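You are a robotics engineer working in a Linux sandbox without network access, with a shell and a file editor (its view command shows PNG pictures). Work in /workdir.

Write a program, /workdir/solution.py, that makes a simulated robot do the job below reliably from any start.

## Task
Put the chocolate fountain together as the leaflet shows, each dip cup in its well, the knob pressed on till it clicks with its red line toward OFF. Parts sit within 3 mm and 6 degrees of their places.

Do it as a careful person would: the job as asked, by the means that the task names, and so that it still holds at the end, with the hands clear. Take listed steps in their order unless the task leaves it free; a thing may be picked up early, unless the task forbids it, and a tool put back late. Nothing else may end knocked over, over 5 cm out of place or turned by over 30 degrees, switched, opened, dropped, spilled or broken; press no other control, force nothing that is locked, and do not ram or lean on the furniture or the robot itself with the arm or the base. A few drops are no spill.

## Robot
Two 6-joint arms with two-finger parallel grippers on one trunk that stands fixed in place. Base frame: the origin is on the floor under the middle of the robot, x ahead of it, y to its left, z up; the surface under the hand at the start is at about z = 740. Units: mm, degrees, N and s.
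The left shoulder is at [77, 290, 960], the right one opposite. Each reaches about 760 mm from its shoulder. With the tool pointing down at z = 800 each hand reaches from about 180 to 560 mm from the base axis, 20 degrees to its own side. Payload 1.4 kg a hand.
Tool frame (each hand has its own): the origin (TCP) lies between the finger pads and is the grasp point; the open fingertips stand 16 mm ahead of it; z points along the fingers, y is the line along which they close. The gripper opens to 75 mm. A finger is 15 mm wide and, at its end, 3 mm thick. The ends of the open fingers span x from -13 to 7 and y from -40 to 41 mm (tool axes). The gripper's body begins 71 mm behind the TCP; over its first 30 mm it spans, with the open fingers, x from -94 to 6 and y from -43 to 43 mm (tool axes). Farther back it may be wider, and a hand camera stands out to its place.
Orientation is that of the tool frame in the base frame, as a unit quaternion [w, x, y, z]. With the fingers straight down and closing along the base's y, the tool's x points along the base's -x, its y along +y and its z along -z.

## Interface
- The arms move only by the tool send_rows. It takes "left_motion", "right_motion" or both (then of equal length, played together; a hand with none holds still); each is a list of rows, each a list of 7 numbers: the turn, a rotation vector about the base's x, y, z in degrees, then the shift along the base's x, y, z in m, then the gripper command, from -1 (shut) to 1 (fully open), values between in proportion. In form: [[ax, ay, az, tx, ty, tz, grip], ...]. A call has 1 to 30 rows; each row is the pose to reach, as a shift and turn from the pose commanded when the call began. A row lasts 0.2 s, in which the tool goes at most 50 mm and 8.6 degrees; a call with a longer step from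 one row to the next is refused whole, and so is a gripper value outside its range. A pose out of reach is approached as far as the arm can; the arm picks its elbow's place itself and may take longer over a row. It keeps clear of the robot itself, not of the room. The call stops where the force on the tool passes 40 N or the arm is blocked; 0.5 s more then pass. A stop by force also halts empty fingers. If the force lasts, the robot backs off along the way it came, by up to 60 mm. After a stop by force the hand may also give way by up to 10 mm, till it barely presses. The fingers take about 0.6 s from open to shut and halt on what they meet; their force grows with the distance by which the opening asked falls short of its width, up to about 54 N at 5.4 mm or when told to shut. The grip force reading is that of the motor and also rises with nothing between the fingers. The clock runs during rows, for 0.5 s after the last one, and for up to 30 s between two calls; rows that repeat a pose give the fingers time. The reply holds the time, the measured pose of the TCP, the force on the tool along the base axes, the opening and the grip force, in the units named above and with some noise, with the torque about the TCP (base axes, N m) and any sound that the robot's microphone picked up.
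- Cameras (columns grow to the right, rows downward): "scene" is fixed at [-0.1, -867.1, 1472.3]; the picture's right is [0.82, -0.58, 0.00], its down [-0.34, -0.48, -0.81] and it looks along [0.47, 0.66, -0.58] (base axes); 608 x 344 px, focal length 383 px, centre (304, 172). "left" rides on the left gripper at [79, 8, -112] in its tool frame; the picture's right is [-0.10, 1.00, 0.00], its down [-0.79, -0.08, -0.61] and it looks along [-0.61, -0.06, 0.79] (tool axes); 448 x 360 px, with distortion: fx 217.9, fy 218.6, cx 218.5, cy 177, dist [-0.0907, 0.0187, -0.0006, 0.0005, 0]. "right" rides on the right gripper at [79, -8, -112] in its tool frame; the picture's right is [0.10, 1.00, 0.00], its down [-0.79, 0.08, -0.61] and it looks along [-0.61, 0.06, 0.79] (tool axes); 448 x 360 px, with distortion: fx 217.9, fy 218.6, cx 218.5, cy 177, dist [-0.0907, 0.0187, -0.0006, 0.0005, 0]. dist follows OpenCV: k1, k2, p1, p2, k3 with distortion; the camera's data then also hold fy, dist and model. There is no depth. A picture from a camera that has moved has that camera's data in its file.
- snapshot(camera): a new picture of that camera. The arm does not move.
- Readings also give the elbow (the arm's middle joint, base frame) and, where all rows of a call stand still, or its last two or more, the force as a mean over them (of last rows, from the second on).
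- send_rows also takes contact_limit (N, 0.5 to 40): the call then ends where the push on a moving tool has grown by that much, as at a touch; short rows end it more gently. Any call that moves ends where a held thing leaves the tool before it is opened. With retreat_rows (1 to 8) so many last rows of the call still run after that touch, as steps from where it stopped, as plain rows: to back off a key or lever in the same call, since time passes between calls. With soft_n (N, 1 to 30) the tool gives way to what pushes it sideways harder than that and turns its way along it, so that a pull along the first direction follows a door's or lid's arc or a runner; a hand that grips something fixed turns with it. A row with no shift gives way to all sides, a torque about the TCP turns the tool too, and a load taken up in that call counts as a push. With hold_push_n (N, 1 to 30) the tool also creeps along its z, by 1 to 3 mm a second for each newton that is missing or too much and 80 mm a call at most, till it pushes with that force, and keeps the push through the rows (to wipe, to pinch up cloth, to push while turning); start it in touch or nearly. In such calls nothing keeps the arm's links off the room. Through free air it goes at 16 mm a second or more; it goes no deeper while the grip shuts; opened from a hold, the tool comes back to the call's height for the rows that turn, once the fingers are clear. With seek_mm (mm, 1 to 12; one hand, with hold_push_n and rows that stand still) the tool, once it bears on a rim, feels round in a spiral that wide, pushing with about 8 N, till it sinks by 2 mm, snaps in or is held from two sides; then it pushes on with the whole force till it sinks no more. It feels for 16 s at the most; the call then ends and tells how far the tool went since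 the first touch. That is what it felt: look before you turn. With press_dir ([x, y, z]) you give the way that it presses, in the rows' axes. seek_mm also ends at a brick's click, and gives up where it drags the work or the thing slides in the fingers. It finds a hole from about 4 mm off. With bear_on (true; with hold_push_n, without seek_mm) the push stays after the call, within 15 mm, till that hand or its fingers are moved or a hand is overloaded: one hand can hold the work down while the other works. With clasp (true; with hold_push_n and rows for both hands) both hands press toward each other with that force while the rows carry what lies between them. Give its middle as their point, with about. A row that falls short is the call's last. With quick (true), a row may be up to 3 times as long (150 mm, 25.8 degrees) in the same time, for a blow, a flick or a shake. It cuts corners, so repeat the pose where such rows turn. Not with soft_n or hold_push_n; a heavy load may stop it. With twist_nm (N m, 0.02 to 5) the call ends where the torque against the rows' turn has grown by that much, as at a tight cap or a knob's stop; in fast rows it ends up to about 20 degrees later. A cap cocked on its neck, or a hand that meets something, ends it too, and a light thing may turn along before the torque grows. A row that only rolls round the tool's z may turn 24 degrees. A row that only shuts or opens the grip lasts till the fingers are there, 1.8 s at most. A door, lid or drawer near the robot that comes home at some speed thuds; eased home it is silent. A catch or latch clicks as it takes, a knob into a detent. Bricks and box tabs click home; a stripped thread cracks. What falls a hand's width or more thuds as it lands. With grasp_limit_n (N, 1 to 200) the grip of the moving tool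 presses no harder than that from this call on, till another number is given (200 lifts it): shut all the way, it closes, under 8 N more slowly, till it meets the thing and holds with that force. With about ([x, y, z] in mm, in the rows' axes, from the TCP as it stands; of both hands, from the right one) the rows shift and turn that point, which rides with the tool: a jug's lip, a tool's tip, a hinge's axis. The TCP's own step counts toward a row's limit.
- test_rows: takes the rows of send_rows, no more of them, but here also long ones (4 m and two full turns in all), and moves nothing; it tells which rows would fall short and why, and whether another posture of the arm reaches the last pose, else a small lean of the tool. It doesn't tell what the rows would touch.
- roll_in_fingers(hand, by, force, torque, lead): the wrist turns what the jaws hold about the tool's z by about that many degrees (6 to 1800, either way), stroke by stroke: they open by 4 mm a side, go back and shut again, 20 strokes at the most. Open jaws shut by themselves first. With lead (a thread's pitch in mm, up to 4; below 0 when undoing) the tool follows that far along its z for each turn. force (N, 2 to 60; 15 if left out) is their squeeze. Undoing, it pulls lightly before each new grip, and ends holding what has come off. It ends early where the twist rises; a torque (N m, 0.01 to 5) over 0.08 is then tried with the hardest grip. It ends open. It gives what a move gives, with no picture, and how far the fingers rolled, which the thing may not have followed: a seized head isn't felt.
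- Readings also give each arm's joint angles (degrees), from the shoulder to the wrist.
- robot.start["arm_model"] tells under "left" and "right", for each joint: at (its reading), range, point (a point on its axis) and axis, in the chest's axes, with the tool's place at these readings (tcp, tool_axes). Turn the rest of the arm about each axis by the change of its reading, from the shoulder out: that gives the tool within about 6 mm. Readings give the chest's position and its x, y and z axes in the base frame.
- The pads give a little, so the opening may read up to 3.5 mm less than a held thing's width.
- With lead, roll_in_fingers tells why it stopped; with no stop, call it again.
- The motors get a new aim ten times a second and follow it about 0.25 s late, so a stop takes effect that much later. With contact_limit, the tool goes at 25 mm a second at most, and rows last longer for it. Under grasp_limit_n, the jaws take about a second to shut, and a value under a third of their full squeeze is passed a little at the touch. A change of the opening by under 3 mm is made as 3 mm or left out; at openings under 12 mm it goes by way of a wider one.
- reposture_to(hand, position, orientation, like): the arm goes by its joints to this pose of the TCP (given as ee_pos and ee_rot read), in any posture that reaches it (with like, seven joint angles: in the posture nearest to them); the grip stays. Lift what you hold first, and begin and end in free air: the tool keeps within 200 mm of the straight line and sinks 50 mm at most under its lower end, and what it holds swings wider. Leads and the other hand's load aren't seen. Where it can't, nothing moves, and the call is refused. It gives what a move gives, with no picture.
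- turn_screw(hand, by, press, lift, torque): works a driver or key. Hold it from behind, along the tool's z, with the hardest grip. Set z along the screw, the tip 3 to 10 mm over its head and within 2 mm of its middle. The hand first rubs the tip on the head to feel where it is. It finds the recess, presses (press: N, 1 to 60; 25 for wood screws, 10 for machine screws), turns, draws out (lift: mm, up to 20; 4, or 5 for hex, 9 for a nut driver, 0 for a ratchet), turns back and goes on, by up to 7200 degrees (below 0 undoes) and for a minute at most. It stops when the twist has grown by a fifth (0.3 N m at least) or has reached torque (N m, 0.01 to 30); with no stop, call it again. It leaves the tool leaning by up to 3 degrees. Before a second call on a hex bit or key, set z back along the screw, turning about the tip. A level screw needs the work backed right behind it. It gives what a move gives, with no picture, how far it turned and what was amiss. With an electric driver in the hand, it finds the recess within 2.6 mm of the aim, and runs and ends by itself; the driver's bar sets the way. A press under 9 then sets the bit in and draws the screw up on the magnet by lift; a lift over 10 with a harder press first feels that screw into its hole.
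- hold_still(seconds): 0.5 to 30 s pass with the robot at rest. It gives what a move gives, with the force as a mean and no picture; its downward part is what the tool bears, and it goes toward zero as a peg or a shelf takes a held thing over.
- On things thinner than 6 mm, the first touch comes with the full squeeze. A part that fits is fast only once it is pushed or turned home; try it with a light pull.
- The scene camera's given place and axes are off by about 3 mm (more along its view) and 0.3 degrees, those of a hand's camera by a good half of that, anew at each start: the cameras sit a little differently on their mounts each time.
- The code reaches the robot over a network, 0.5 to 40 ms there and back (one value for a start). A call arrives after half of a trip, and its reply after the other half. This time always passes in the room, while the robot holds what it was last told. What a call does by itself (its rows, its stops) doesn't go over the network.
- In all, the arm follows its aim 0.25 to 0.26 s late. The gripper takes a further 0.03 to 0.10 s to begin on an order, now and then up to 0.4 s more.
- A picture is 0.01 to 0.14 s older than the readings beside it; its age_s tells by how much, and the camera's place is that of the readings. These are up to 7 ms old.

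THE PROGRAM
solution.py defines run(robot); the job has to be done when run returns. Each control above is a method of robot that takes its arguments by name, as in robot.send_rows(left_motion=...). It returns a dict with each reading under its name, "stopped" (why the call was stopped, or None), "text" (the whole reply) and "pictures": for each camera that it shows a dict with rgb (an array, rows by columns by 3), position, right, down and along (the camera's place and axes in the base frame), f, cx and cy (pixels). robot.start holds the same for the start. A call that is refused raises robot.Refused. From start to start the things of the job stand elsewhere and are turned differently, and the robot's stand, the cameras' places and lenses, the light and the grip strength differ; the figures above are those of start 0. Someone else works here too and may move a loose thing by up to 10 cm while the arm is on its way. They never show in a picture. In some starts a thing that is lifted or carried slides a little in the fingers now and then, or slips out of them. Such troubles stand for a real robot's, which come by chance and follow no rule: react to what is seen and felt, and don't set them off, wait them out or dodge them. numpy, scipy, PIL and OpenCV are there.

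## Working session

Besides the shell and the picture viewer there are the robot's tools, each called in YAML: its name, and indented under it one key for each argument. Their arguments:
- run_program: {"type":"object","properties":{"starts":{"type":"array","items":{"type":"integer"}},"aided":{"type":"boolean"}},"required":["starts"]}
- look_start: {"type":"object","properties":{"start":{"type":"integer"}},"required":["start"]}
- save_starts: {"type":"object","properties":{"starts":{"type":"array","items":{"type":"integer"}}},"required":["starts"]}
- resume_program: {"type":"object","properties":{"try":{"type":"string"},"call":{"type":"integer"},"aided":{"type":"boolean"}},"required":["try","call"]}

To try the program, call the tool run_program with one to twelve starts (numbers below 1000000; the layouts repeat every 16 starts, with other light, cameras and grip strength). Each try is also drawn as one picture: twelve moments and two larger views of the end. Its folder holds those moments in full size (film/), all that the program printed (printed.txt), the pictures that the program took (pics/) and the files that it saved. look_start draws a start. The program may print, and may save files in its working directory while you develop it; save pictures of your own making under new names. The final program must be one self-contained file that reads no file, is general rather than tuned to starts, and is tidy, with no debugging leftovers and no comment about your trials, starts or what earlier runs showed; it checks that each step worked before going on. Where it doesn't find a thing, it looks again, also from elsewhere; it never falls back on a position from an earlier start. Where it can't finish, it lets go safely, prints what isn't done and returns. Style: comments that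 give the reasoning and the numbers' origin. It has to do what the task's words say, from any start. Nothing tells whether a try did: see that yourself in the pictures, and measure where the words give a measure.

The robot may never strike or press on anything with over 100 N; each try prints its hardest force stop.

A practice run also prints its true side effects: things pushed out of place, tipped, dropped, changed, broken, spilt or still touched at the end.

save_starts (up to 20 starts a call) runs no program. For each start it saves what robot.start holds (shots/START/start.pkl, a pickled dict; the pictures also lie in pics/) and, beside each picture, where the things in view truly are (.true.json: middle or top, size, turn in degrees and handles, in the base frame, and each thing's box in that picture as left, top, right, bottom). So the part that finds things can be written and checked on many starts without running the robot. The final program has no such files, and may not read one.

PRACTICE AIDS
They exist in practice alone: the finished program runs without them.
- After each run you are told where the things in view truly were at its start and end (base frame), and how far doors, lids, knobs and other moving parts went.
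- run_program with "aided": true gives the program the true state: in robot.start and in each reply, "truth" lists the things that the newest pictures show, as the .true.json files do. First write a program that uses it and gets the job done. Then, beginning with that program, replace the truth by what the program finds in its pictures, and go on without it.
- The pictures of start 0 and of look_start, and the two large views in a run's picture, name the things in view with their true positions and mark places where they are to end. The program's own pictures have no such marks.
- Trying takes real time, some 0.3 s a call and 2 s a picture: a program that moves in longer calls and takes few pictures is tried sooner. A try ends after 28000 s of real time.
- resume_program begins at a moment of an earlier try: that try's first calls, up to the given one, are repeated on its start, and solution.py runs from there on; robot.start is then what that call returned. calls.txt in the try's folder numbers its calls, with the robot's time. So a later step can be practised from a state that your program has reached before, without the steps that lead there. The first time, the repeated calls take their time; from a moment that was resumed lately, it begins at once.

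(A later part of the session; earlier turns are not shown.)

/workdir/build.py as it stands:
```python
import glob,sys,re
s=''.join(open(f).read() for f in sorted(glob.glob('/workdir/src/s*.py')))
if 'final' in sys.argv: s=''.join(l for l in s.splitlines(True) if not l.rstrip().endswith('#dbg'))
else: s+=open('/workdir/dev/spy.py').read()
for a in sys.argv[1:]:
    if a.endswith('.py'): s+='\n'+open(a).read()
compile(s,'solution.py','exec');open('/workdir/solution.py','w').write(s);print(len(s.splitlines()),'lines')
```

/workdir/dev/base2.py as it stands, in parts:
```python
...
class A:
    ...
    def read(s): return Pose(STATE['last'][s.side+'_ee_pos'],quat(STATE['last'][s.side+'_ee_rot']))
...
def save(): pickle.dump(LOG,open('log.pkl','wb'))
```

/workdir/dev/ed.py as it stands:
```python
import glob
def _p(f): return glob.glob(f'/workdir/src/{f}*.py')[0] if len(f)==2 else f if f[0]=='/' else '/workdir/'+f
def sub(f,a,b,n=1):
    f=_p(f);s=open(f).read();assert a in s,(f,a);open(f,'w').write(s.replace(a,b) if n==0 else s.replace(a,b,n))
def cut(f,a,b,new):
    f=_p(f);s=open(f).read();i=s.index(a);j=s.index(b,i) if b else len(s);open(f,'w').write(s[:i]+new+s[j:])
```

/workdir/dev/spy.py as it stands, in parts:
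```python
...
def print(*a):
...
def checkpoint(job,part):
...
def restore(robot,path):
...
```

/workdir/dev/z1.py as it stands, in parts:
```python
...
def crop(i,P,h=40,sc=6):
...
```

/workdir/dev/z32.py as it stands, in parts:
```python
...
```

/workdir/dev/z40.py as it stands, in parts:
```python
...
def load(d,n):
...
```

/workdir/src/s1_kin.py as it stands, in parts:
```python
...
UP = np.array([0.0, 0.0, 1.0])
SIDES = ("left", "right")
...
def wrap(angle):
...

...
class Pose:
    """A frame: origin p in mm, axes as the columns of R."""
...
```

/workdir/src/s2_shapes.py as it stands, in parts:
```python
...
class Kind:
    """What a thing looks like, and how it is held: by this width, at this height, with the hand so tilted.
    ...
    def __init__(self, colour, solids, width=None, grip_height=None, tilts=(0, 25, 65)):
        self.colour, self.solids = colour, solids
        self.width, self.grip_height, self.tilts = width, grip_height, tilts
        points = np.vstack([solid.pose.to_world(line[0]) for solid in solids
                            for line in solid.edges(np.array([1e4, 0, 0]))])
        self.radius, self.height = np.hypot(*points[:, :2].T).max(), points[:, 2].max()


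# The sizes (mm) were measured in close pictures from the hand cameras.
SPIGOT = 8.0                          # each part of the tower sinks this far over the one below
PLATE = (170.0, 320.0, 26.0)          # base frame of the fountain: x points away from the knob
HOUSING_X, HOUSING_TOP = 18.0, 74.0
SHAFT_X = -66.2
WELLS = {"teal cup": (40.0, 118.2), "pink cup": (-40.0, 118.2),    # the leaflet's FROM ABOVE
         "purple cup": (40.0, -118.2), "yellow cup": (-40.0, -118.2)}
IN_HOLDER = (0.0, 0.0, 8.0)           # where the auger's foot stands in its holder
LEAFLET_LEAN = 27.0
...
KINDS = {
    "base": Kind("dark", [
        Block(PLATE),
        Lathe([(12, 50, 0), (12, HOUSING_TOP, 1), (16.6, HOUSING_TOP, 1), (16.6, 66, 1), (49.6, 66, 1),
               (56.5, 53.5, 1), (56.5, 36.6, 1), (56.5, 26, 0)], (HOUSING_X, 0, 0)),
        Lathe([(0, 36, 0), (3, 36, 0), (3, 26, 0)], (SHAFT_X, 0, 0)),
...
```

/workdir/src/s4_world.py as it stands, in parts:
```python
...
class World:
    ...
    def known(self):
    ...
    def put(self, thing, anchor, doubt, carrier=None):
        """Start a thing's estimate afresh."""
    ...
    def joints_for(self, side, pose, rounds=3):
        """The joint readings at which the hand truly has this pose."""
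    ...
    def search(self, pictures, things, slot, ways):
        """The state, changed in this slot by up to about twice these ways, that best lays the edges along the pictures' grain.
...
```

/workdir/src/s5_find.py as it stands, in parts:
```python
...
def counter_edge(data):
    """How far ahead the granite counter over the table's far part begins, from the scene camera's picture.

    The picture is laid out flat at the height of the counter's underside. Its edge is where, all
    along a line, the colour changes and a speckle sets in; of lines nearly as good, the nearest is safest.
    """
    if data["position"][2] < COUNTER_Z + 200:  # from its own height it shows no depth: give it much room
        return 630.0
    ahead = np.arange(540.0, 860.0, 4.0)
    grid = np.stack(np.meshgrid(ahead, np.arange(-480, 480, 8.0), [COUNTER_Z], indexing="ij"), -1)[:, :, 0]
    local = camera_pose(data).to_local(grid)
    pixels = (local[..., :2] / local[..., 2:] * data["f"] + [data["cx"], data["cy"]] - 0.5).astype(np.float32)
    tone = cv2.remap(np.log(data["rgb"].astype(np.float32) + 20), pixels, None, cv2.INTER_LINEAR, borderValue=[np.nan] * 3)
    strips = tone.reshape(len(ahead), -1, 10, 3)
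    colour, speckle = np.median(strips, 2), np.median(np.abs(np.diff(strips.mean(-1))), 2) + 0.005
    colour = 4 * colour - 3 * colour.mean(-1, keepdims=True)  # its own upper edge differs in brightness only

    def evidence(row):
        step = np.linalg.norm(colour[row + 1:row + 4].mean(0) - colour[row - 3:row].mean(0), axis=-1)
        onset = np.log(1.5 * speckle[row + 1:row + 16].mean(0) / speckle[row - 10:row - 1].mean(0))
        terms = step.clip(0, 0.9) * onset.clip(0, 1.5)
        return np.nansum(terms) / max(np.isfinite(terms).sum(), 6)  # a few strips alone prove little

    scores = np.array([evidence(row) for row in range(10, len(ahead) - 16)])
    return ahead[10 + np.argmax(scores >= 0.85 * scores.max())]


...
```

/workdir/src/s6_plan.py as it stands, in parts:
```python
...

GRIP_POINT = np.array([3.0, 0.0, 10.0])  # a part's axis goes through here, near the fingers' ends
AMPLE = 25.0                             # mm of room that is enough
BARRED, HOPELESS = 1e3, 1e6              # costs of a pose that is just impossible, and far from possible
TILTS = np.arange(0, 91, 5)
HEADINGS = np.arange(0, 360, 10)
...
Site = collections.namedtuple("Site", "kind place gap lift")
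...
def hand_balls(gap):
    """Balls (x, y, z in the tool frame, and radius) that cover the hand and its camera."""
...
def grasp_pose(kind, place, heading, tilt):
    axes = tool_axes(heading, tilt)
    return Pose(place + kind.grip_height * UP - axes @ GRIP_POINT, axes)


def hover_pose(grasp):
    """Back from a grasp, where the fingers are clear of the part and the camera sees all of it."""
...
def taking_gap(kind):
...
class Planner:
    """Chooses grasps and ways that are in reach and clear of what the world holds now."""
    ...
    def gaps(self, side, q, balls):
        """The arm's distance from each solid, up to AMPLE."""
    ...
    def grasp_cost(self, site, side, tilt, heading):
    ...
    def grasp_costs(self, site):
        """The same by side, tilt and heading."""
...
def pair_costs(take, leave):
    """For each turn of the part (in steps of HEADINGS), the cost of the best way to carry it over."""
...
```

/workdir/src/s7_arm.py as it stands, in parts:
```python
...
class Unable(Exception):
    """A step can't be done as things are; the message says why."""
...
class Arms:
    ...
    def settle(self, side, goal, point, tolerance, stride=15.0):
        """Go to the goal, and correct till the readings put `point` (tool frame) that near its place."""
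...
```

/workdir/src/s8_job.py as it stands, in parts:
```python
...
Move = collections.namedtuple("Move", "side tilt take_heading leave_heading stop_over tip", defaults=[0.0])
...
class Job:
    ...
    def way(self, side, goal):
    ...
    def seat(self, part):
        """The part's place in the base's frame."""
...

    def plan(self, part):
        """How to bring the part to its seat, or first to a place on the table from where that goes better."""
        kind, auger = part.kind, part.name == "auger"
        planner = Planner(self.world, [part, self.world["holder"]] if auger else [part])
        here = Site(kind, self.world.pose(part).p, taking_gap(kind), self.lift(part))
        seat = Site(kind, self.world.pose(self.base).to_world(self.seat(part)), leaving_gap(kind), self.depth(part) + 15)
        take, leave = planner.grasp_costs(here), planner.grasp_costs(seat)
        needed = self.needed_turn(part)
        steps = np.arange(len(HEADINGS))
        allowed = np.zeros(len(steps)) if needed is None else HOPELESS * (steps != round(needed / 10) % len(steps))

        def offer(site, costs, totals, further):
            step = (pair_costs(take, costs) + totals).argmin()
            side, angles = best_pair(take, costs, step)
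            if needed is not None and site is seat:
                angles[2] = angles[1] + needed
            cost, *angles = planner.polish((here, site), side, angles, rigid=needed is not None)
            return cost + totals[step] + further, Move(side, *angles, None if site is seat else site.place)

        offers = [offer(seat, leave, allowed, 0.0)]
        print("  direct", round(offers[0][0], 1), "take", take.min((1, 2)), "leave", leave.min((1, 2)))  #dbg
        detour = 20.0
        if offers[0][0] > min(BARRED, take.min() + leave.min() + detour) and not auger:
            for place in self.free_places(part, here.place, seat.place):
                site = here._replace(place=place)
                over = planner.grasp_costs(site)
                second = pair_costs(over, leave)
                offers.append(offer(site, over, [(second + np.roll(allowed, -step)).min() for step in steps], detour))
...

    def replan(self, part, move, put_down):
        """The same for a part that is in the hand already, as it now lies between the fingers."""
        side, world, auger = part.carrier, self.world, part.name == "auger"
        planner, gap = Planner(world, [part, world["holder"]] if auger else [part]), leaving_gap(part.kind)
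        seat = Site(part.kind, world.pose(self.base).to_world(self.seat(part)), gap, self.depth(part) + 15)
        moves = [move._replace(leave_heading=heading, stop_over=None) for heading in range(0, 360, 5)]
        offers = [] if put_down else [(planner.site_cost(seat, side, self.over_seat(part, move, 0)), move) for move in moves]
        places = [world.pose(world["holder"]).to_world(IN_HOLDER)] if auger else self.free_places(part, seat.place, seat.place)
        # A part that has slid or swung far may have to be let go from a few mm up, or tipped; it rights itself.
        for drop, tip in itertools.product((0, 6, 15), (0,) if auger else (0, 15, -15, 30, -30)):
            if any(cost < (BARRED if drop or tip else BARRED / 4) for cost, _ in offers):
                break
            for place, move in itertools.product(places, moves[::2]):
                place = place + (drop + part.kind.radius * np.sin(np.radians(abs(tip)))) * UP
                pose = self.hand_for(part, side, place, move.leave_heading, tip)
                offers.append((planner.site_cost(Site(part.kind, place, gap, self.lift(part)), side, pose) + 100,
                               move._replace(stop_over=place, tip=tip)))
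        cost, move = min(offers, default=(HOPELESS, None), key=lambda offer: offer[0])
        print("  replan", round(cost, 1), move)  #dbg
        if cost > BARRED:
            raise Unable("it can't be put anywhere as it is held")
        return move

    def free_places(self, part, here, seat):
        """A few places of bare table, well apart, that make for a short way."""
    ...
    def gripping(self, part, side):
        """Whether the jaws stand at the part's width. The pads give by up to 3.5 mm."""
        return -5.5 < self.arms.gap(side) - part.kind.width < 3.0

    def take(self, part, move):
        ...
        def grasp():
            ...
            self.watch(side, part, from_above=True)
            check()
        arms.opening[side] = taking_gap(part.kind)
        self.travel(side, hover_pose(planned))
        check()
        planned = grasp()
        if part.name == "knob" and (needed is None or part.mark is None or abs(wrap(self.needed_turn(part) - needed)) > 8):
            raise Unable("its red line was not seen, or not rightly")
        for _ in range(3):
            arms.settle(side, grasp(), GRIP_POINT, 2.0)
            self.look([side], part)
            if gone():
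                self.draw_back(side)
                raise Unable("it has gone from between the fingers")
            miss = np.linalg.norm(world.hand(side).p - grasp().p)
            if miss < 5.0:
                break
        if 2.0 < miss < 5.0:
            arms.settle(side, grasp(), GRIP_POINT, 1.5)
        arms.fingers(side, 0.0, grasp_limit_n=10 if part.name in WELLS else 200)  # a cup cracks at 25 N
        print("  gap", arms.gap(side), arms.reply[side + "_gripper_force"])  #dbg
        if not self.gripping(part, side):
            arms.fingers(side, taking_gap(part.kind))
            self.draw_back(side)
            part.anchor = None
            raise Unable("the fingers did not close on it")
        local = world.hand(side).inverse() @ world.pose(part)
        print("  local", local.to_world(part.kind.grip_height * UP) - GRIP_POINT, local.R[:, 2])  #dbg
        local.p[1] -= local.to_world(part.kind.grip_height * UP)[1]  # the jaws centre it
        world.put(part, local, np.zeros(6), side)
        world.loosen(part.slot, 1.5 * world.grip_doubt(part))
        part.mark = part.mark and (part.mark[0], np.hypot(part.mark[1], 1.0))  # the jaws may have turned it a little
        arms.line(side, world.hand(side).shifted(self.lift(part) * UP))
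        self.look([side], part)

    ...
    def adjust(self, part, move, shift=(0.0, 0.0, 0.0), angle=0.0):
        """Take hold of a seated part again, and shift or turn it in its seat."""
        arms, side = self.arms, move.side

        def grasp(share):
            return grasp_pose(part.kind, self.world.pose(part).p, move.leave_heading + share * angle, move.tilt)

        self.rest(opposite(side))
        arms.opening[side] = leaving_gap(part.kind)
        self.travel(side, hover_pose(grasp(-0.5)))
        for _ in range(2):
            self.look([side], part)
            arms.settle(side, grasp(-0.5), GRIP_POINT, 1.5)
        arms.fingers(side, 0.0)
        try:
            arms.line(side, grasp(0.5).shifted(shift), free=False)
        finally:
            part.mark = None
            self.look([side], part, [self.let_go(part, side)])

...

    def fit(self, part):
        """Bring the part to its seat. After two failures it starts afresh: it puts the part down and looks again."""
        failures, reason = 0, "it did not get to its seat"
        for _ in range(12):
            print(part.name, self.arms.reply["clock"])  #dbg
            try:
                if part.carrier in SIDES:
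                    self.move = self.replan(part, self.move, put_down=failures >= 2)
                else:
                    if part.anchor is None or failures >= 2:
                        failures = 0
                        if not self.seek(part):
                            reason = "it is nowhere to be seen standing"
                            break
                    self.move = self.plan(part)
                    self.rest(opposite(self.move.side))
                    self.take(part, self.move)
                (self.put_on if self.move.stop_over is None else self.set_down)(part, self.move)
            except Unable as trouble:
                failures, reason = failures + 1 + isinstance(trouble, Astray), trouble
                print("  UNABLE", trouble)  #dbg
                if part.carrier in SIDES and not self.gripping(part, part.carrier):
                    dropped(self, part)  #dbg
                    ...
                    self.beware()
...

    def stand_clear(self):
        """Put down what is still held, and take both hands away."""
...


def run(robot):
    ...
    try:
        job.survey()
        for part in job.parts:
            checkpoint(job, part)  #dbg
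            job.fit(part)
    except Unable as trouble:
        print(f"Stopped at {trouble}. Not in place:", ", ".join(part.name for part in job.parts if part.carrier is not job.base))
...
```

```bash
cd /workdir/dev; export OMP_NUM_THREADS=1 OPENBLAS_NUM_THREADS=1; PYTHONPATH=. python3 - <<'E'
from ed import *
sub('s5','''        step = np.linalg.norm(colour[row + 1:row + 4].mean(0) - colour[row - 3:row].mean(0), axis=-1)
''','''        step = np.linalg.norm(colour[row + 1:row + 3].mean(0) - colour[row - 2:row].mean(0), axis=-1)
''')
sub('s5','''        terms = step.clip(0, 0.9) * onset.clip(0, 1.5)
''','''        terms = np.sqrt(step.clip(0, 0.9) * onset.clip(0.6, 1.5))  # so the leaflet's print, strong in a few strips, loses
''')
sub('s5','scores >= 0.85 * scores.max()','scores >= 0.92 * scores.max()')
cut('s8','        offers = [offer(seat, leave, allowed, 0.0)]','    def replan(','''        for _ in range(3):
            offers, detour = [offer(seat, leave, allowed, 0.0)], 20.0
            print("  direct", round(offers[0][0], 1), "take", take.min((1, 2)), "leave", leave.min((1, 2)))  #dbg
            if offers[0][0] > min(BARRED, take.min() + leave.min() + detour) and not auger:
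                for place in self.free_places(part, here.place, seat.place):
                    site = here._replace(place=place)
                    over = planner.grasp_costs(site)
                    second = pair_costs(over, leave)
                    offers.append(offer(site, over, [(second + np.roll(allowed, -step)).min() for step in steps], detour))
            cost, move = min(offers, key=lambda offer: offer[0])
            print("  plan", round(cost, 1), move.side, np.array(move[1:4]), move.stop_over)  #dbg
            if cost < BARRED:
                return move
            # A narrow way in may lie between the steps of tilt and heading: search near the next best heading.
            take[SIDES.index(move.side), :, np.abs(wrap(HEADINGS - move.take_heading)) < 25] = HOPELESS
        raise Unable("no grasp is in reach and clear of other things")

''')
E
cd ..; python3 build.py; cd dev; python3 z32.py | sed 's/([^)]*)//g'; cat > z43.py <<'E'
from z40 import *
import time
job=load('/workdir/runs/044_start97',3);t=time.time()
try:print(job.plan(job.parts[3]))
except Unable as e:print(e)
print(time.time()-t);print(open('/tmp/out.txt').read())
E
python3 z43.py
```

```text
2202 lines
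0 0:692 16:708 32:696 48:708 64:680 80:704 96:692
1 1:692 17:680 33:696 49:692 65:630 81:704 97:688
2 2:740 18:740 34:744 50:732 66:748 82:736 98:740
3 3:688 19:692 35:688 51:700 67:696 83:708 99:700
4 4:684 20:696 36:696 52:692 68:688 84:688 100:688
5 5:684 21:692 37:688 53:688 69:684 85:696
6 6:736 22:740 38:744 54:736 70:736 86:756 102:748 118:740
7 7:684 23:688 39:684 55:700 71:684 87:688 103:696
8 8:688 24:688 40:688 56:692 72:688 88:692 104:704
9 9:676 25:684 41:688 57:688 73:680 89:692
10 10:688 26:684 42:696 58:676 74:688 90:700 106:680
11 11:640 27:628 43:640 59:636 75:648 91:644 107:640 123:640
12 12:700 28:696 44:696 60:696 76:688 92:688
13 13:688 29:688 45:700 61:630 77:692 93:692 109:696
14 14:700 30:692 46:692 62:692 78:692 94:700 110:692
15 15:708 31:684 47:696 63:700 79:684 95:704
Move(side='right', tilt=np.float64(63.0738820627199), take_heading=np.float64(323.3352424032019), leave_heading=np.float64(359.74740641711605), stop_over=None, tip=0.0)
21.286557912826538
  direct 4394.0 take [1000000.     4716.2] leave [8.3 4.3]
  plan 4394.0 right [ 65.  54. 360.] None
  direct 317.6 take [1000000.     5211.5] leave [8.3 4.3]
  plan 317.6 right [ 63.1 323.3 359.7] None
```

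```bash
cd /workdir/dev; export OMP_NUM_THREADS=1 OPENBLAS_NUM_THREADS=1; cat > z44.py <<'E'
import pickle,glob,numpy as np
np.set_printoptions(precision=0,suppress=True)
rad=lambda c:min(np.hypot(c[0]-60,c[1]-s) for s in (300,-300))
out=[];n=0
for d in sorted(glob.glob('/workdir/runs/0[234]*_start*')):
    try:L=pickle.load(open(d+'/calls.pkl','rb'))
    except:continue
    if len(L)<150 or L[0][2]['clock']>1:continue
    n+=1;seen={};done=False
    for nm,k,r in L:
        for t in r.get('truth') or []:
            if 'short' in t['name']:continue
            c=np.array(t['centre']);p=seen.setdefault(t['name'],c)
            if p is not None and abs(c[2]-p[2])>3:seen[t['name']]=None
            elif p is not None and np.linalg.norm(c-p)>25:out.append((rad(c),rad(p),d[-12:],t['name'],p[:2],c[:2]));seen[t['name']]=None
print(n,len(out))
for o in sorted(out,key=lambda o:-o[0])[:14]:print('%.0f <- %.0f'%o[:2],*o[2:])
print(np.array(sorted(o[0]-o[1] for o in out)))
E
python3 z44.py
```

```text
77 21
743 <- 672 044_start106 pink dip cup [ 732. -294.] [ 800. -361.]
740 <- 692 /029_start37 large fountain tier [752. 290.] [800. 293.]
680 <- 620 044_start118 large fountain tier [680. 279.] [736. 230.]
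661 <- 606 /036_start72 large fountain tier [664. 353.] [716. 379.]
559 <- 607 /025_start32 teal dip cup [ 621. -531.] [ 549. -570.]
554 <- 544 /033_start47 pink dip cup [ 479. -647.] [ 434. -709.]
553 <- 488 044_start104 yellow dip cup [ 543. -372.] [ 600. -420.]
534 <- 545 /037_start77 pink dip cup [ 594. -191.] [ 592. -260.]
481 <- 410 /041_start88 pink dip cup [ 438. -458.] [ 509. -473.]
461 <- 530 /041_start94 fountain base [514. -26.] [453. -59.]
459 <- 501 /041_start83 control knob [ 532. -133.] [ 482. -120.]
453 <- 380 /029_start37 yellow dip cup [ 438. -337.] [ 503. -395.]
451 <- 437 /036_start76 pink dip cup [ 382. -596.] [ 342. -652.]
449 <- 485 /035_start64 purple dip cup [ 545. -301.] [ 503. -376.]
[-77. -69. -66. -64. -61. -48. -42. -36. -12.  10.  14.  45.  48.  51.
  54.  59.  65.  68.  70.  71.  73.]
```

```bash
cd /workdir; python3 - <<'E'
import glob,re,collections
R=[]
for d in sorted(glob.glob('runs/03[3-9]*_start*')+glob.glob('runs/04[14]*_start*')):
    try:t=open(d+'/out.txt').read()
    except:continue
    for blk in re.split(r'\n(?=[a-z ]+ [0-9.]+\n)',t)[1:]:
        name=blk.split('\n')[0].rsplit(' ',1)[0];m=re.search(r'  plan (\S+) (\w+) \[\s*(\S+).*\] (None)',blk)
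        if m and name not in('auger','knob') and '  gap' in blk:
            R.append((name.split()[-1],float(m.group(3)),blk.count('  dip'),blk.count('  down'),'UNABLE' in blk,d[-11:]))
for kind in ('cup','basin','sleeve','tier','crown'):
    for lo,hi in((0,35),(35,45),(45,55),(55,90)):
        S=[r for r in R if r[0]==kind and lo<=r[1]<hi]
        if S:print(kind,lo,len(S),'dips %.1f downs %.2f unable %d'%(sum(r[2] for r in S)/len(S),sum(r[3] for r in S)/len(S),sum(r[4] for r in S)),[r[2] for r in S] if len(S)<14 else '')
E
sed -n '/def grip_doubt/,/^    def /p;/^class Thing/,/^class /p' src/s4_world.py; grep -n "kind" src/s4_world.py src/s5_find.py | cut -c1-170
```

```text
cup 0 130 dips 1.2 downs 1.11 unable 0 
cup 35 36 dips 1.0 downs 1.00 unable 0 
cup 45 36 dips 1.4 downs 1.11 unable 0 
cup 55 9 dips 2.9 downs 1.11 unable 1 [1, 1, 1, 1, 1, 1, 2, 1, 17]
basin 0 45 dips 1.0 downs 0.96 unable 2 
basin 35 10 dips 1.0 downs 1.00 unable 0 [1, 1, 1, 1, 1, 1, 1, 1, 1, 1]
sleeve 0 37 dips 1.0 downs 1.00 unable 0 
sleeve 35 93 dips 1.1 downs 1.00 unable 0 
sleeve 45 26 dips 1.7 downs 0.96 unable 1 
tier 0 24 dips 1.0 downs 1.00 unable 0 
tier 35 78 dips 1.0 downs 0.99 unable 1 
tier 45 48 dips 1.4 downs 0.94 unable 3 
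tier 55 4 dips 7.0 downs 1.00 unable 1 [20, 2, 1, 5]
crown 35 14 dips 1.0 downs 1.00 unable 0 
crown 45 36 dips 1.1 downs 1.14 unable 0 
crown 55 1 dips 0.0 downs 0.00 unable 1 [0]
class Thing:
    """A thing in the room. Its pose is `anchor`, nudged by its six numbers of the state.

    The anchor is given in its carrier's frame: the room (None), a hand's side or another thing.
    """

    def __init__(self, name, slot):
        self.name, self.kind, self.slot = name, KINDS[name], slot
        self.anchor = self.carrier = None
        self.mark = None  # of the knob: degrees from its own x to its red line


class Fit(dict):
    def grip_doubt(self, part):
        """The ways in which a held part can slide between the pads or swing about their line, each by about 1 mm."""
        x, y, z = self.local(part).R  # the tool's axes in the part's frame
        # The knob is too small for its lean to be seen well, and the auger's foot is far from the fingers.
        turns = np.array([y, np.cross(y, UP) / 3]) / (30.0 if part.kind.radius > 15 else 200.0)
        return np.block([[np.array([x, y / 4, z]), np.zeros((3, 3))],
                         [np.cross(part.kind.grip_height * UP, turns), np.degrees(turns)]])
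src/s4_world.py:12:        self.name, self.kind, self.slot = name, KINDS[name], slot
src/s4_world.py:153:        return [(solid, pose @ solid.pose) for thing, pose in poses for solid in thing.kind.solids]
src/s4_world.py:168:            lines = [(solid.pose.to_world(points), steps @ solid.pose.R.T) for solid in thing.kind.solids
src/s4_world.py:223:                misses, clear = (picture.find_outline(thing.kind.colour, pixels, normals, reach) if rough
src/s4_world.py:309:        turns = np.array([y, np.cross(y, UP) / 3]) / (30.0 if part.kind.radius > 15 else 200.0)
src/s4_world.py:311:                         [np.cross(part.kind.grip_height * UP, turns), np.degrees(turns)]])
src/s5_find.py:22:def outline_scores(picture, camera, kind, places):
src/s5_find.py:28:    rings = np.vstack([solid.corners for solid in kind.solids])
src/s5_find.py:37:    margin = ways * (2.4 + 0.03 * kind.radius) * np.hypot(1, ahead / height)
src/s5_find.py:39:    own, seen = LABELS[kind.colour], (outside != UNSEEN) & (inside != UNSEEN)
src/s5_find.py:42:    return shares if kind.colour in ("pale", "dark") else np.sqrt(shares)  # nothing else has a cup's colour
src/s5_find.py:45:def sightings(world, picture, kind, places):
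src/s5_find.py:46:    """The places, with their scores, at which the picture seems to show a part of this kind."""
src/s5_find.py:49:    range_limit = 2.2 * (camera.p[2] - TABLE_Z - 0.7 * kind.height)
src/s5_find.py:51:    places = places[picture.labels_at(camera, places + [-0.6 * kind.radius, 0, 3]) == LABELS[kind.colour]]
src/s5_find.py:53:        places = places[picture.labels_at(camera, places + [0, y * kind.radius, kind.height / 3]) != TABLE]
src/s5_find.py:54:    beside = places[:, None] + np.array([(0, 1, 0), (0, -1, 0), (-1, 0, 0)]) * (kind.radius + 10)
src/s5_find.py:57:    scores = outline_scores(picture, camera, kind, places) if len(places) else np.zeros(1)
src/s5_find.py:59:        near = np.linalg.norm(places - places[scores.argmax()], axis=1) < kind.radius + 10
src/s5_find.py:69:    points = pose.to_world([(x * thing.kind.radius, y * thing.kind.radius, thing.kind.height / 4)
src/s5_find.py:84:    for kind in {thing.kind for thing in things}:
src/s5_find.py:85:        found = [(place, score) for picture in pictures for place, score in sightings(world, picture, kind, places)
src/s5_find.py:86:                 if not world.hidden(place[None] + kind.height / 2 * UP, world.camera(picture).p, solids)[0]]
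src/s5_find.py:89:            offers.append((((np.array(scores) - 0.4)**2).sum(), kind, np.mean(spots, axis=0)))
src/s5_find.py:90:    for support, kind, place in sorted(offers, key=lambda offer: -offer[0]):
src/s5_find.py:91:        waiting = [thing for thing in things if thing.kind is kind and thing.anchor is None]
src/s5_find.py:94:        if waiting and support > 0.04 and room > 0.6 * kind.radius:
src/s5_find.py:136:    shares = colour_map(world, pictures, thing.kind.colour, 20 if thing.name == "base" else 4)
```

```bash
cd /workdir/dev; export OMP_NUM_THREADS=1 OPENBLAS_NUM_THREADS=1; cp -r ../src ../src_bak_1800; grep -n "GRIP_POINT" ../src/*.py | cut -c1-140; PYTHONPATH=. python3 - <<'E'
from ed import *
sub('s6','''GRIP_POINT = np.array([3.0, 0.0, 10.0])  # a part's axis goes through here, near the fingers' ends
AMPLE = 25.0                             # mm of room that is enough
BARRED, HOPELESS = 1e3, 1e6              # costs''','''AMPLE = 25.0                 # mm of room that is enough
BARRED, HOPELESS = 1e3, 1e6  # costs''')
sub('s6','axes @ GRIP_POINT, axes)','axes @ kind.grip_point, axes)')
sub('s8','arms.settle(side, grasp(), GRIP_POINT,','arms.settle(side, grasp(), part.kind.grip_point,',0)
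sub('s8','grasp(-0.5), GRIP_POINT,','grasp(-0.5), part.kind.grip_point,')
sub('s8','* UP) - GRIP_POINT,','* UP) - part.kind.grip_point,')
sub('s2','''        self.width, self.grip_height, self.tilts = width, grip_height, tilts
''','''        self.width, self.grip_height, self.tilts = width, grip_height, tilts
        self.grip_point = np.array([3.0, 0.0, 10.0])  # its axis goes through here (tool frame), near the fingers' ends
        self.give = 5.5  # mm by which the jaws may read less than its width: the pads give by up to 3.5
''')
sub('s2','''        self.radius, self.height = np.hypot(*points[:, :2].T).max(), points[:, 2].max()
''','''        self.radius, self.height = np.hypot(*points[:, :2].T).max(), points[:, 2].max()

    def nipped(self, share):
        """The same, held at its top by the fingers' very ends, this share of its width short of its axis.

        That reaches some 25 mm farther: the hand can lie flatter before its camera meets the table.
        """
        kind = Kind(self.colour, self.solids, self.width, self.height - 5 - share * self.width / 2, (0, 25, 70))
        kind.grip_point, kind.give = np.array([2.0, 0.0, 16 + share * self.width]), 0.4 * self.width
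        return kind
''')
sub('s8','''        """Whether the jaws stand at the part's width. The pads give by up to 3.5 mm."""
        return -5.5 <''','''        """Whether the jaws stand at the part's width."""
        return -part.kind.give <''')
sub('s8','''    def plan(self, part):
        """How to bring the part to its seat, or first to a place on the table from where that goes better."""
''','''    def plan(self, part):
        """The next move with a loose part. One that has been pushed out of a full grasp's reach may still be nipped."""
        plain = KINDS[part.name]
        for kind in [plain] if part.name == "auger" else [plain, *map(plain.nipped, (0.0, 0.1, 0.2))]:
            part.kind = kind
            move = self.best_move(part)
            if move:
                return move
        raise Unable("no grasp is in reach and clear of other things")

    def best_move(self, part):
        """How to bring the part to its seat, or first to a place on the table from where that goes better; or None."""
''')
sub('s8','''            return cost + totals[step] + further, Move(''','''            if site is seat and not auger:  # from a hand that lies so flat, a held part's distance is seen badly
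                cost += 8 * max(0.0, angles[0] - 57)
            return cost + totals[step] + further, Move(''')
sub('s8','''        for _ in range(3):
            offers, detour =''','''        for _ in range(3):
            if take.min() >= HOPELESS:
                break
            offers, detour =''')
sub('s8','''< 25] = HOPELESS
        raise Unable("no grasp is in reach and clear of other things")
''','''< 25] = HOPELESS
        return None
''')
E
cat > e17.py <<'E'
def _run(robot):
    import glob
    p=np.r_[robot.start['left_ee_pos'],robot.start['right_ee_pos']]
    def far(f):
        d=pickle.load(open(f,'rb'));L=pickle.load(open(os.path.dirname(f)+'/calls.pkl','rb'))
        r=[c for c in L[:d['call']+1] if 'left_ee_pos' in c[2]][-1][2]
        return np.linalg.norm(np.r_[r['left_ee_pos'],r['right_ee_pos']]-p)
    f=min(['/workdir/runs/044_start106/ck2.pkl','/workdir/runs/029_start37/ck7.pkl'],key=far);print(f)
    job=restore(robot,f)
    try:job.fit(job.parts[int(f[-5])])
    except Unable as e:print('FAILED',e)
    job.stand_clear()
E
cd ..; python3 build.py dev/e17.py; grep "^@" runs/029_start37/out.txt | tail -2; ls runs/029_start37
```

```text
../src/s6_plan.py:5:GRIP_POINT = np.array([3.0, 0.0, 10.0])  # a part's axis goes through here, near the fingers' ends
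../src/s6_plan.py:43:    return Pose(place + kind.grip_height * UP - axes @ GRIP_POINT, axes)
../src/s8_job.py:336:            arms.settle(side, grasp(), GRIP_POINT, 2.0)
../src/s8_job.py:345:            arms.settle(side, grasp(), GRIP_POINT, 1.5)
../src/s8_job.py:354:        print("  local", local.to_world(part.kind.grip_height * UP) - GRIP_POINT, local.R[:, 2])  #dbg
../src/s8_job.py:557:            arms.settle(side, grasp(-0.5), GRIP_POINT, 1.5)
2239 lines
@ 6 call 178
@ 7 call 199
calls.pkl
calls.txt
ck0.pkl
ck1.pkl
ck2.pkl
ck3.pkl
ck4.pkl
ck5.pkl
ck6.pkl
ck7.pkl
events.pkl
film
film.png
out.txt
pics
printed.txt
solution.py
```

resume_program:
  try: "044_start106"
  call: 68
  aided: true

```text
start 106: the program ran to its end; ended at 350 s after 121 calls; force stops 0; side effects: none; picture: runs/045_start106/film.png
truly, at the start (base frame, mm): fountain base middle [500.0, 19.0, 777.0], turned -86.0 degrees; fountain basin middle [371.0, 361.0, 769.0], turned 24.0 degrees; long tower sleeve middle [530.0, 226.0, 762.0], turned -98.0 degrees; large fountain tier middle [628.0, 413.0, 756.0], turned -172.0 degrees; short tower sleeve middle [604.0, 263.0, 755.0], turned -12.0 degrees; medium fountain tier middle [398.0, -227.0, 756.0], turned -140.0 degrees; short tower sleeve middle [331.0, 7.0, 755.0], turned -63.0 degrees; small fountain tier middle [362.0, -371.0, 756.0], turned 93.0 degrees; fountain auger middle [587.0, -293.0, 864.0], turned -88.0 degrees; fountain crown middle [352.0, 140.0, 753.0], turned -79.0 degrees; pink dip cup middle [732.0, -294.0, 763.0], turned -168.0 degrees; teal dip cup middle [506.0, -387.0, 763.0], turned 99.0 degrees; yellow dip cup middle [643.0, -393.0, 763.0], turned 79.0 degrees; purple dip cup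 middle [571.0, -195.0, 763.0], turned -88.0 degrees; control knob middle [343.0, -127.0, 749.0], turned -84.0 degrees; auger holder middle [587.0, -293.0, 770.0], turned -88.0 degrees
truly, at the end (base frame, mm): fountain base middle [500.0, 19.0, 777.0], turned -86.0 degrees; fountain basin middle [371.0, 361.0, 769.0], turned 24.0 degrees; long tower sleeve middle [530.0, 226.0, 762.0], turned -98.0 degrees; large fountain tier middle [628.0, 413.0, 756.0], turned -172.0 degrees; short tower sleeve middle [604.0, 263.0, 755.0], turned -12.0 degrees; medium fountain tier middle [398.0, -227.0, 756.0], turned -140.0 degrees; short tower sleeve middle [331.0, 7.0, 755.0], turned -63.0 degrees; small fountain tier middle [362.0, -371.0, 756.0], turned 93.0 degrees; fountain auger middle [587.0, -293.0, 864.0], turned -88.0 degrees; fountain crown middle [352.0, 140.0, 753.0], turned -79.0 degrees; pink dip cup middle [800.0, -361.0, 763.0], turned -167.0 degrees; teal dip cup middle [533.0, 140.0, 775.0], turned 166.0 degrees; yellow dip cup middle [643.0, -393.0, 763.0], turned 79.0 degrees; purple dip cup middle [571.0, -195.0, 763.0], turned -88.0 degrees; control knob middle [434.0, 14.0, 775.0], turned -87.0 degrees; auger holder middle [587.0, -293.0, 770.0], turned -88.0 degrees
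```

```bash
cd /workdir; export OMP_NUM_THREADS=1 OPENBLAS_NUM_THREADS=1; grep -v "direct" runs/045_start106/out.txt | cut -c1-200 | head -30; cat > dev/z45.py <<'E'
from z40 import *
job=load('/workdir/runs/044_start106',2);w=job.world;part=job.parts[2]
print(w.counter,[(t.name,w.pose(t).p) for t in w.known() if t.name in('holder','yellow cup','pink cup','leaflet')])
w.put(part,Pose([797,-363,740]),np.zeros(6))
pl=Planner(w,[part])
for share in (0,.1,.2):
  k=KINDS['pink cup'].nipped(share);site=Site(k,w.pose(part).p,taking_gap(k),25)
  for tilt in (62,65,68):
    for h in (-20,-10,0,10,20):
        g=grasp_pose(k,site.place,h,tilt);s=''
        for pose in (g,hover_pose(g)):
            q=w.joints_for('right',pose);gaps=pl.gaps('right',q,hand_balls(site.gap));s+=' elbow %.0f gaps %s'%(q[2],[(int(i),round(float(gaps[i]),1)) for i in np.flatnonzero(gaps<6)])
        if share<.15:print(share,tilt,h,int(pl.grasp_cost(site,'right',tilt,h)),s)
print([(i,p.p) for i,(s,p) in enumerate(pl.solids) if p.p[1]<-250 or i>len(pl.solids)-6])
E
cd dev; python3 z45.py
```

```text
/workdir/runs/044_start106/ck2.pkl
pink cup 115.5
  plan 202.8 right [ 60.6  31.  381.1] None
  sightings []
  #3 r0.83 base 0.00 rest [-0.3 -0.3 -0.1] | pink c 0.98/67 nudge [ 0.8 -3.9  0.   0.   0. ] seat [ 247.7 -449.3  -12. ] lean 0.0 | err [-1.9 -2.7  0.5] tilt 0 
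  settle 1 [0.6 1.4 1.9] [-0.3  0.2 -0.3]
  jump? right 0.10 -> 0.21 of 54 [ 5.   7.3 -3.2 -0.8 -0.1 -0.2]
  #5 r0.10 base 0.00 rest [-0.  -0.1  0. ] | pink c 0.10/54 nudge [ 0.8 -3.9  0.   0.   0. ] seat [ 247.7 -449.3  -12. ] lean 0.0 | err [-65.1  68.9   0.5] tilt 0 
  VACANT pink cup 0.10156456612050739
  UNABLE it has gone from between the fingers
pink cup 134.2
  MISSING ['pink cup']
pink c 0.6
  UNABLE no grasp is in reach and clear of other things
pink cup 159.9
  UNABLE no grasp is in reach and clear of other things
pink cup 159.9
  MISSING []
  UNABLE no grasp is in reach and clear of other things
pink cup 196.8
  UNABLE no grasp is in reach and clear of other things
pink cup 196.8
  MISSING []
  UNABLE no grasp is in reach and clear of other things
pink cup 234.1
  UNABLE no grasp is in reach and clear of other things
pink cup 234.1
  MISSING []
  UNABLE no grasp is in reach and clear of other things
pink cup 274.1
671.0 [('holder', array([ 584.9, -292.3,  740. ])), ('leaflet', array([671.1,  10.4, 740. ])), ('pink cup', array([ 730., -293.,  740.])), ('yellow cup', array([ 641. , -392.8,  740. ]))]
0 62 -20 1000006  elbow -4 gaps [(22, -28.9), (23, -32.5)] elbow 59 gaps [(22, -19.9), (23, -18.1)]
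0 62 -10 1000006  elbow 8 gaps [(22, -7.1), (23, -12.2)] elbow 64 gaps [(22, -7.0), (23, -6.0)]
0 62 0 1000006  elbow 8 gaps [(13, -17.4)] elbow 64 gaps []
0 62 10 1000006  elbow -4 gaps [(13, -25.1)] elbow 59 gaps []
0 62 20 1000006  elbow -16 gaps [(13, -7.4)] elbow 48 gaps []
0 65 -20 1000007  elbow 17 gaps [(22, -29.2), (23, -35.2)] elbow 64 gaps [(8, -6.7), (22, -27.5), (23, -30.1)]
0 65 -10 1000007  elbow 31 gaps [(7, 4.9), (22, -8.7), (23, -14.7)] elbow 69 gaps [(8, -6.1), (22, -11.5), (23, -15.4)]
0 65 0 1000007  elbow 31 gaps [(13, -17.4)] elbow 69 gaps []
0 65 10 1000007  elbow 17 gaps [(13, -31.7)] elbow 64 gaps []
0 65 20 1000007  elbow -9 gaps [(13, -17.8)] elbow 55 gaps []
0 68 -20 1000008  elbow 31 gaps [(7, 4.1), (22, -32.6), (23, -38.4), (25, -1.6)] elbow 69 gaps [(8, -20.4), (22, -34.4), (23, -40.4)]
0 68 -10 1000008  elbow 38 gaps [(7, 1.0), (22, -9.3), (23, -15.1), (25, -1.6)] elbow 73 gaps [(8, -13.3), (22, -14.8), (23, -20.8)]
0 68 0 1000008  elbow 38 gaps [(13, -16.9), (25, -1.6)] elbow 73 gaps []
0 68 10 1000008  elbow 32 gaps [(13, -29.4), (25, -1.6)] elbow 69 gaps []
0 68 20 1000009  elbow -1 gaps [(13, -21.3), (25, -1.0)] elbow 60 gaps []
0.1 62 -20 1000006  elbow 3 gaps [(22, -29.1), (23, -32.8)] elbow 61 gaps [(22, -24.1), (23, -22.2)]
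0.1 62 -10 1000006  elbow 25 gaps [(22, -8.0), (23, -13.1)] elbow 66 gaps [(22, -9.6), (23, -8.3)]
0.1 62 0 1000006  elbow 25 gaps [(13, -16.7)] elbow 66 gaps []
0.1 62 10 1000006  elbow 3 gaps [(13, -27.1)] elbow 61 gaps []
0.1 62 20 1000006  elbow -13 gaps [(13, -9.0)] elbow 51 gaps []
0.1 65 -20 1000007  elbow 28 gaps [(7, 4.2), (22, -31.7), (23, -37.6)] elbow 66 gaps [(8, -7.1), (22, -31.7), (23, -33.9)]
0.1 65 -10 1000007  elbow 36 gaps [(7, 1.9), (22, -9.3), (23, -15.2)] elbow 71 gaps [(8, -6.7), (22, -13.6), (23, -17.5)]
0.1 65 0 1000007  elbow 36 gaps [(13, -16.3)] elbow 71 gaps []
0.1 65 10 1000007  elbow 28 gaps [(13, -32.7)] elbow 66 gaps []
0.1 65 20 1000007  elbow -5 gaps [(13, -17.8)] elbow 57 gaps []
0.1 68 -20 1000008  elbow 36 gaps [(7, 0.0), (22, -33.5), (23, -39.3), (25, -2.2)] elbow 71 gaps [(8, -21.0), (22, -38.6), (23, -44.5)]
0.1 68 -10 1000008  elbow 42 gaps [(7, -3.1), (22, -9.0), (23, -14.8), (25, -2.2)] elbow 75 gaps [(8, -14.2), (22, -16.1), (23, -22.1)]
0.1 68 0 1000008  elbow 42 gaps [(13, -15.9), (25, -2.2)] elbow 75 gaps []
0.1 68 10 1000008  elbow 36 gaps [(13, -32.1), (25, -2.2)] elbow 71 gaps []
0.1 68 20 1000009  elbow 7 gaps [(13, -18.8), (25, -2.0)] elbow 62 gaps []
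[(7, array([ 584.9, -292.3,  744. ])), (8, array([ 584.9, -292.3,  774. ])), (13, array([ 641. , -392.8,  740. ])), (21, array([ 359.2, -371.1,  740. ])), (22, array([ 584.4, -291.8,  748. ])), (23, array([ 584.5, -291.8,  848. ])), (25, array([650.,   0., 720.])), (26, array([  0.,   0., 740.])), (27, array([  0.,   0., 965.])), (28, array([ 971.,    0., 1109.])), (29, array([ 941.,    0., 1048.]))]
```

```bash
cd /workdir; ls v pics | head -60; ls dev | tr '\n' ' '
```

```text
pics:

v:
a.png
b.png
004_start0_x.pkl 004_start0_xx.pkl 004_start4_x.pkl 004_start4_xx.pkl F.pkl an6.py ax.py base0.py base1.py base2.py c1.pkl c2.pkl col.pkl col2.pkl e1.py e10.py e11.py e12.py e13.py e14.py e15.py e16.py e17.py e2.py e3.py e4.py e5.py e6.py e7.py e8.py e9.py ed.py fake.py fit0.py fit1.py fit2.py fit3.py fit4.py fit5.py kin.py knobviews.pkl leaf.py lib.py o.sh off.py p1.py p2.py p3.py p4.py p5.py q1.py q10.py q11.py q12.py q2.py q3.py q4.py q5.py q6.py q7.py q8.py q9.py rp.py scenes.pkl sd.py sm.py spy.py stiff.py sv.py t1.py t10.py t11.py t12.py t13.py t14.py t15.py t16.py t17.py t2.py t3.py t4.py t5.py t6.py t7.py t8.py t9.py z1.py z10.py z11.py z12.py z13.py z14.py z15.py z16.py z17.py z18.py z19.py z2.py z20.py z21.py z22.py z23.py z24.py z25.py z26.py z27.py z28.py z29.py z3.py z30.py z31.py z32.py z33.py z34.py z4.py z40.py z41.py z42.py z43.py z44.py z45.py z5.py z6.py z7.py z8.py z9.py 
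```

```bash
cd /workdir; head -30 dev/leaf.py; python3 -c "
from PIL import Image
m=Image.open('runs/044_start97/pics/000_scene.png').crop((315,15,470,190));m.resize((1085,1225),Image.LANCZOS).save('v/a.png')"; ls runs | head -8
```

```text
from off import *
import json,glob
def runname(s): return ('008' if s<28 else '009')+f'_start{s}'
def alltruth(s):
    T={}
    for e in load(runname(s)):
        for t in e['truth']: T[(t['name'],round(t['centre'][1]/40) if 'short' in t['name'] else 0)]=t
    for f in glob.glob(f'../shots/{s%16}/pics/*.true.json'):
        for t in json.load(open(f))['things']:
            if 'leaf' in t['name']: T.setdefault((t['name'],0),t)
    return T
if __name__=='__main__':
  ims=[]
  for s in range(16,32):
    L=load(runname(s));T=alltruth(s)
    lf=T.get(('fountain leaflet',0)) or dict(centre=[760,60,873],yaw=-90);print(s,lf and (lf['centre'],lf['yaw']))
    c=np.array(lf['centre'],float);yaw=np.radians(lf['yaw']+90)
    fw=np.array([np.cos(yaw),np.sin(yaw),0]);rt=np.array([np.sin(yaw),-np.cos(yaw),0])
    foot=c*[1,1,0]+[0,0,740]-96*fw;up=fw*np.sin(np.radians(27))+np.array([0,0,np.cos(np.radians(27))])
    U,V=np.meshgrid(np.arange(-225,225,1.),np.arange(310,-20,-1.))
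    P=foot+U[...,None]*rt+V[...,None]*up;best=None
    for e in L[1:17]:
        cam=Cam(e['pic']);uv=cam.proj(P).astype(np.float32)
        m=np.ones((360,448),np.uint8);m[140:,110:340]=0
        ok=cv2.remap(m,uv[...,0],uv[...,1],0)*((P-cam.p)@cam.R[:,2]>10)
        sc=ok[200:,225:].mean()+.3*ok.mean()-np.linalg.norm(cam.p-P[260,330])/2000
        if best is None or sc>best[0]: best=(sc,cv2.remap(cam.rgb[...,::-1],uv[...,0],uv[...,1],cv2.INTER_CUBIC))
    ims.append(best[1])
  mont(ims,'../v/a.png',4,1,list(range(16,32)))
002_start2
003_start0
004_start0
004_start4
005_start0
006_start0
007_start0
008_start16
```

```bash
cd /workdir/dev; export OMP_NUM_THREADS=1; cat > z46.py <<'E'
import json,glob,numpy as np,cv2
c=None;out=[]
for f in sorted(glob.glob('../shots/*/pics/000_scene.png')):
    tj=f[:-4]+'.true.json';T=json.load(open(tj))['things'];lf=[t for t in T if 'leaf' in t['name']]
    d=json.load(open(f[:-4]+'.json'))
    if not lf:continue
    lf=lf[0];c=np.array(lf['centre'],float);yaw=np.radians(lf['yaw']+90)
    fw=np.array([np.cos(yaw),np.sin(yaw),0]);rt=np.array([np.sin(yaw),-np.cos(yaw),0])
    foot=c*[1,1,0]+[0,0,740]-96*fw;up=fw*np.sin(np.radians(27))+np.array([0,0,np.cos(np.radians(27))])
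    U,V=np.meshgrid(np.arange(-225,225,.6),np.arange(310,-20,-.6));P=foot+U[...,None]*rt+V[...,None]*up
    L=(P-d['position'])@np.array([d['right'],d['down'],d['along']]).T;uv=(L[...,:2]/L[...,2:]*d['f']+[d['cx'],d['cy']]).astype(np.float32)
    area=cv2.contourArea(np.array([uv[0,0],uv[0,-1],uv[-1,-1],uv[-1,0]]))
    out.append((area,cv2.remap(cv2.imread(f),uv,None,cv2.INTER_CUBIC)))
out.sort(key=lambda o:-o[0]);print(len(out),[int(o[0]) for o in out[:4]])
if out:cv2.imwrite('../v/a.png',np.hstack([o[1] for o in out[:2]]))
E
python3 z46.py; grep -n -i "leaflet" ../src/*.py | cut -c1-170
```

```text
2 [9092, 7235]
../src/s2_shapes.py:137:WELLS = {"teal cup": (40.0, 118.2), "pink cup": (-40.0, 118.2),    # the leaflet's FROM ABOVE
../src/s2_shapes.py:140:LEAFLET_LEAN = 27.0
../src/s2_shapes.py:168:    "leaflet": Kind("pale", [Block((1, 420, 297), Pose([0, 0, 0], turn([0, LEAFLET_LEAN, 0])))]),
../src/s4_world.py:165:            if thing.name == "leaflet":  # its print has too many false edges; it is only kept clear of
../src/s5_find.py:134:    """Put the base, the auger's holder or the leaflet where it shows, if anywhere."""
../src/s5_find.py:141:    else:  # of the leaflet only a strip along its foot is sought; it faces the robot
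../src/s5_find.py:206:        terms = np.sqrt(step.clip(0, 0.9) * onset.clip(0.6, 1.5))  # so the leaflet's print, strong in a few strips, loses
../src/s8_job.py:6:STEPS = ("knob", *WELLS, *TOWER, "auger", "crown")  # the leaflet's order
../src/s8_job.py:29:        self.arms = Arms(robot, ("base", "holder", "leaflet") + STEPS)
```

View /workdir/v/a.png

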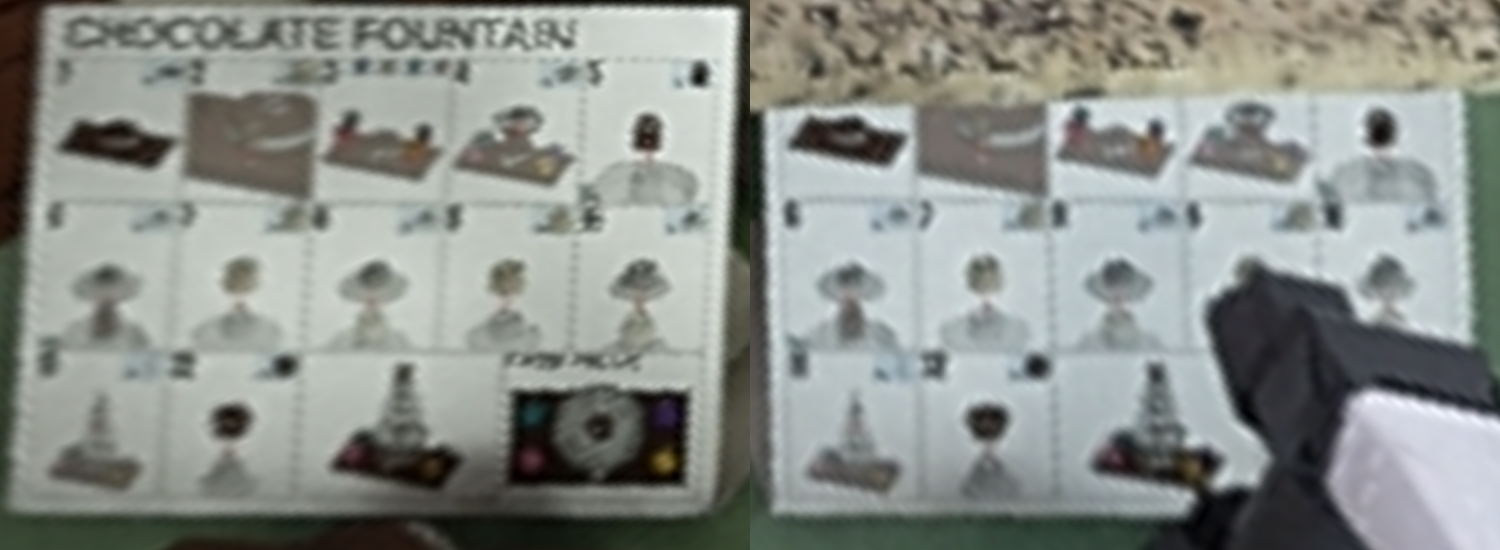

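```bash
cd /workdir/dev; export OMP_NUM_THREADS=1 OPENBLAS_NUM_THREADS=1; PYTHONPATH=. python3 - <<'E'
from ed import *
sub('s8','''        """The next move with a loose part. One that has been pushed out of a full grasp's reach may still be nipped."""''',
'''        """The next move with a loose part, or None. One that has been pushed out of a full grasp's reach may still be nipped."""''')
sub('s8','''                return move
        raise Unable("no grasp is in reach and clear of other things")
''','''                return move
        return None
''')
sub('s8','''    def fit(self, part):
''','''    def fit(self, part, may_wait=False):
''')
sub('s8','''                    self.move = self.plan(part)
''','''                    self.move = self.plan(part)
                    if self.move is None and may_wait:
                        return
                    if self.move is None:
                        raise Unable("no grasp is in reach and clear of other things")
''')
sub('s8','''    def stand_clear(self):''','''    def assemble(self):
        """The cups are one step of the leaflet. One that can't be got at waits for the others, which may be in its way."""
        for part in self.parts[:1 + len(WELLS)]:
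            checkpoint(self, part)  #dbg
            self.fit(part, may_wait=part.name in WELLS)
        for part in self.parts:
            if part.carrier is not self.base:
                checkpoint(self, part)  #dbg
                self.fit(part)

    def stand_clear(self):''')
sub('s8','''        for part in job.parts:
            checkpoint(job, part)  #dbg
            job.fit(part)
''','''        job.assemble()
''')
sub('dev/e17.py','''    try:job.fit(job.parts[int(f[-5])])
''','''    n=int(f[-5])
    try:
        for p in job.parts[n:5]:job.fit(p,True)
        for p in job.parts[n:max(5,n+1)]:
            if p.carrier is not job.base:job.fit(p)
''')
E
cd ..; python3 build.py dev/e17.py
```

```text
2255 lines
```

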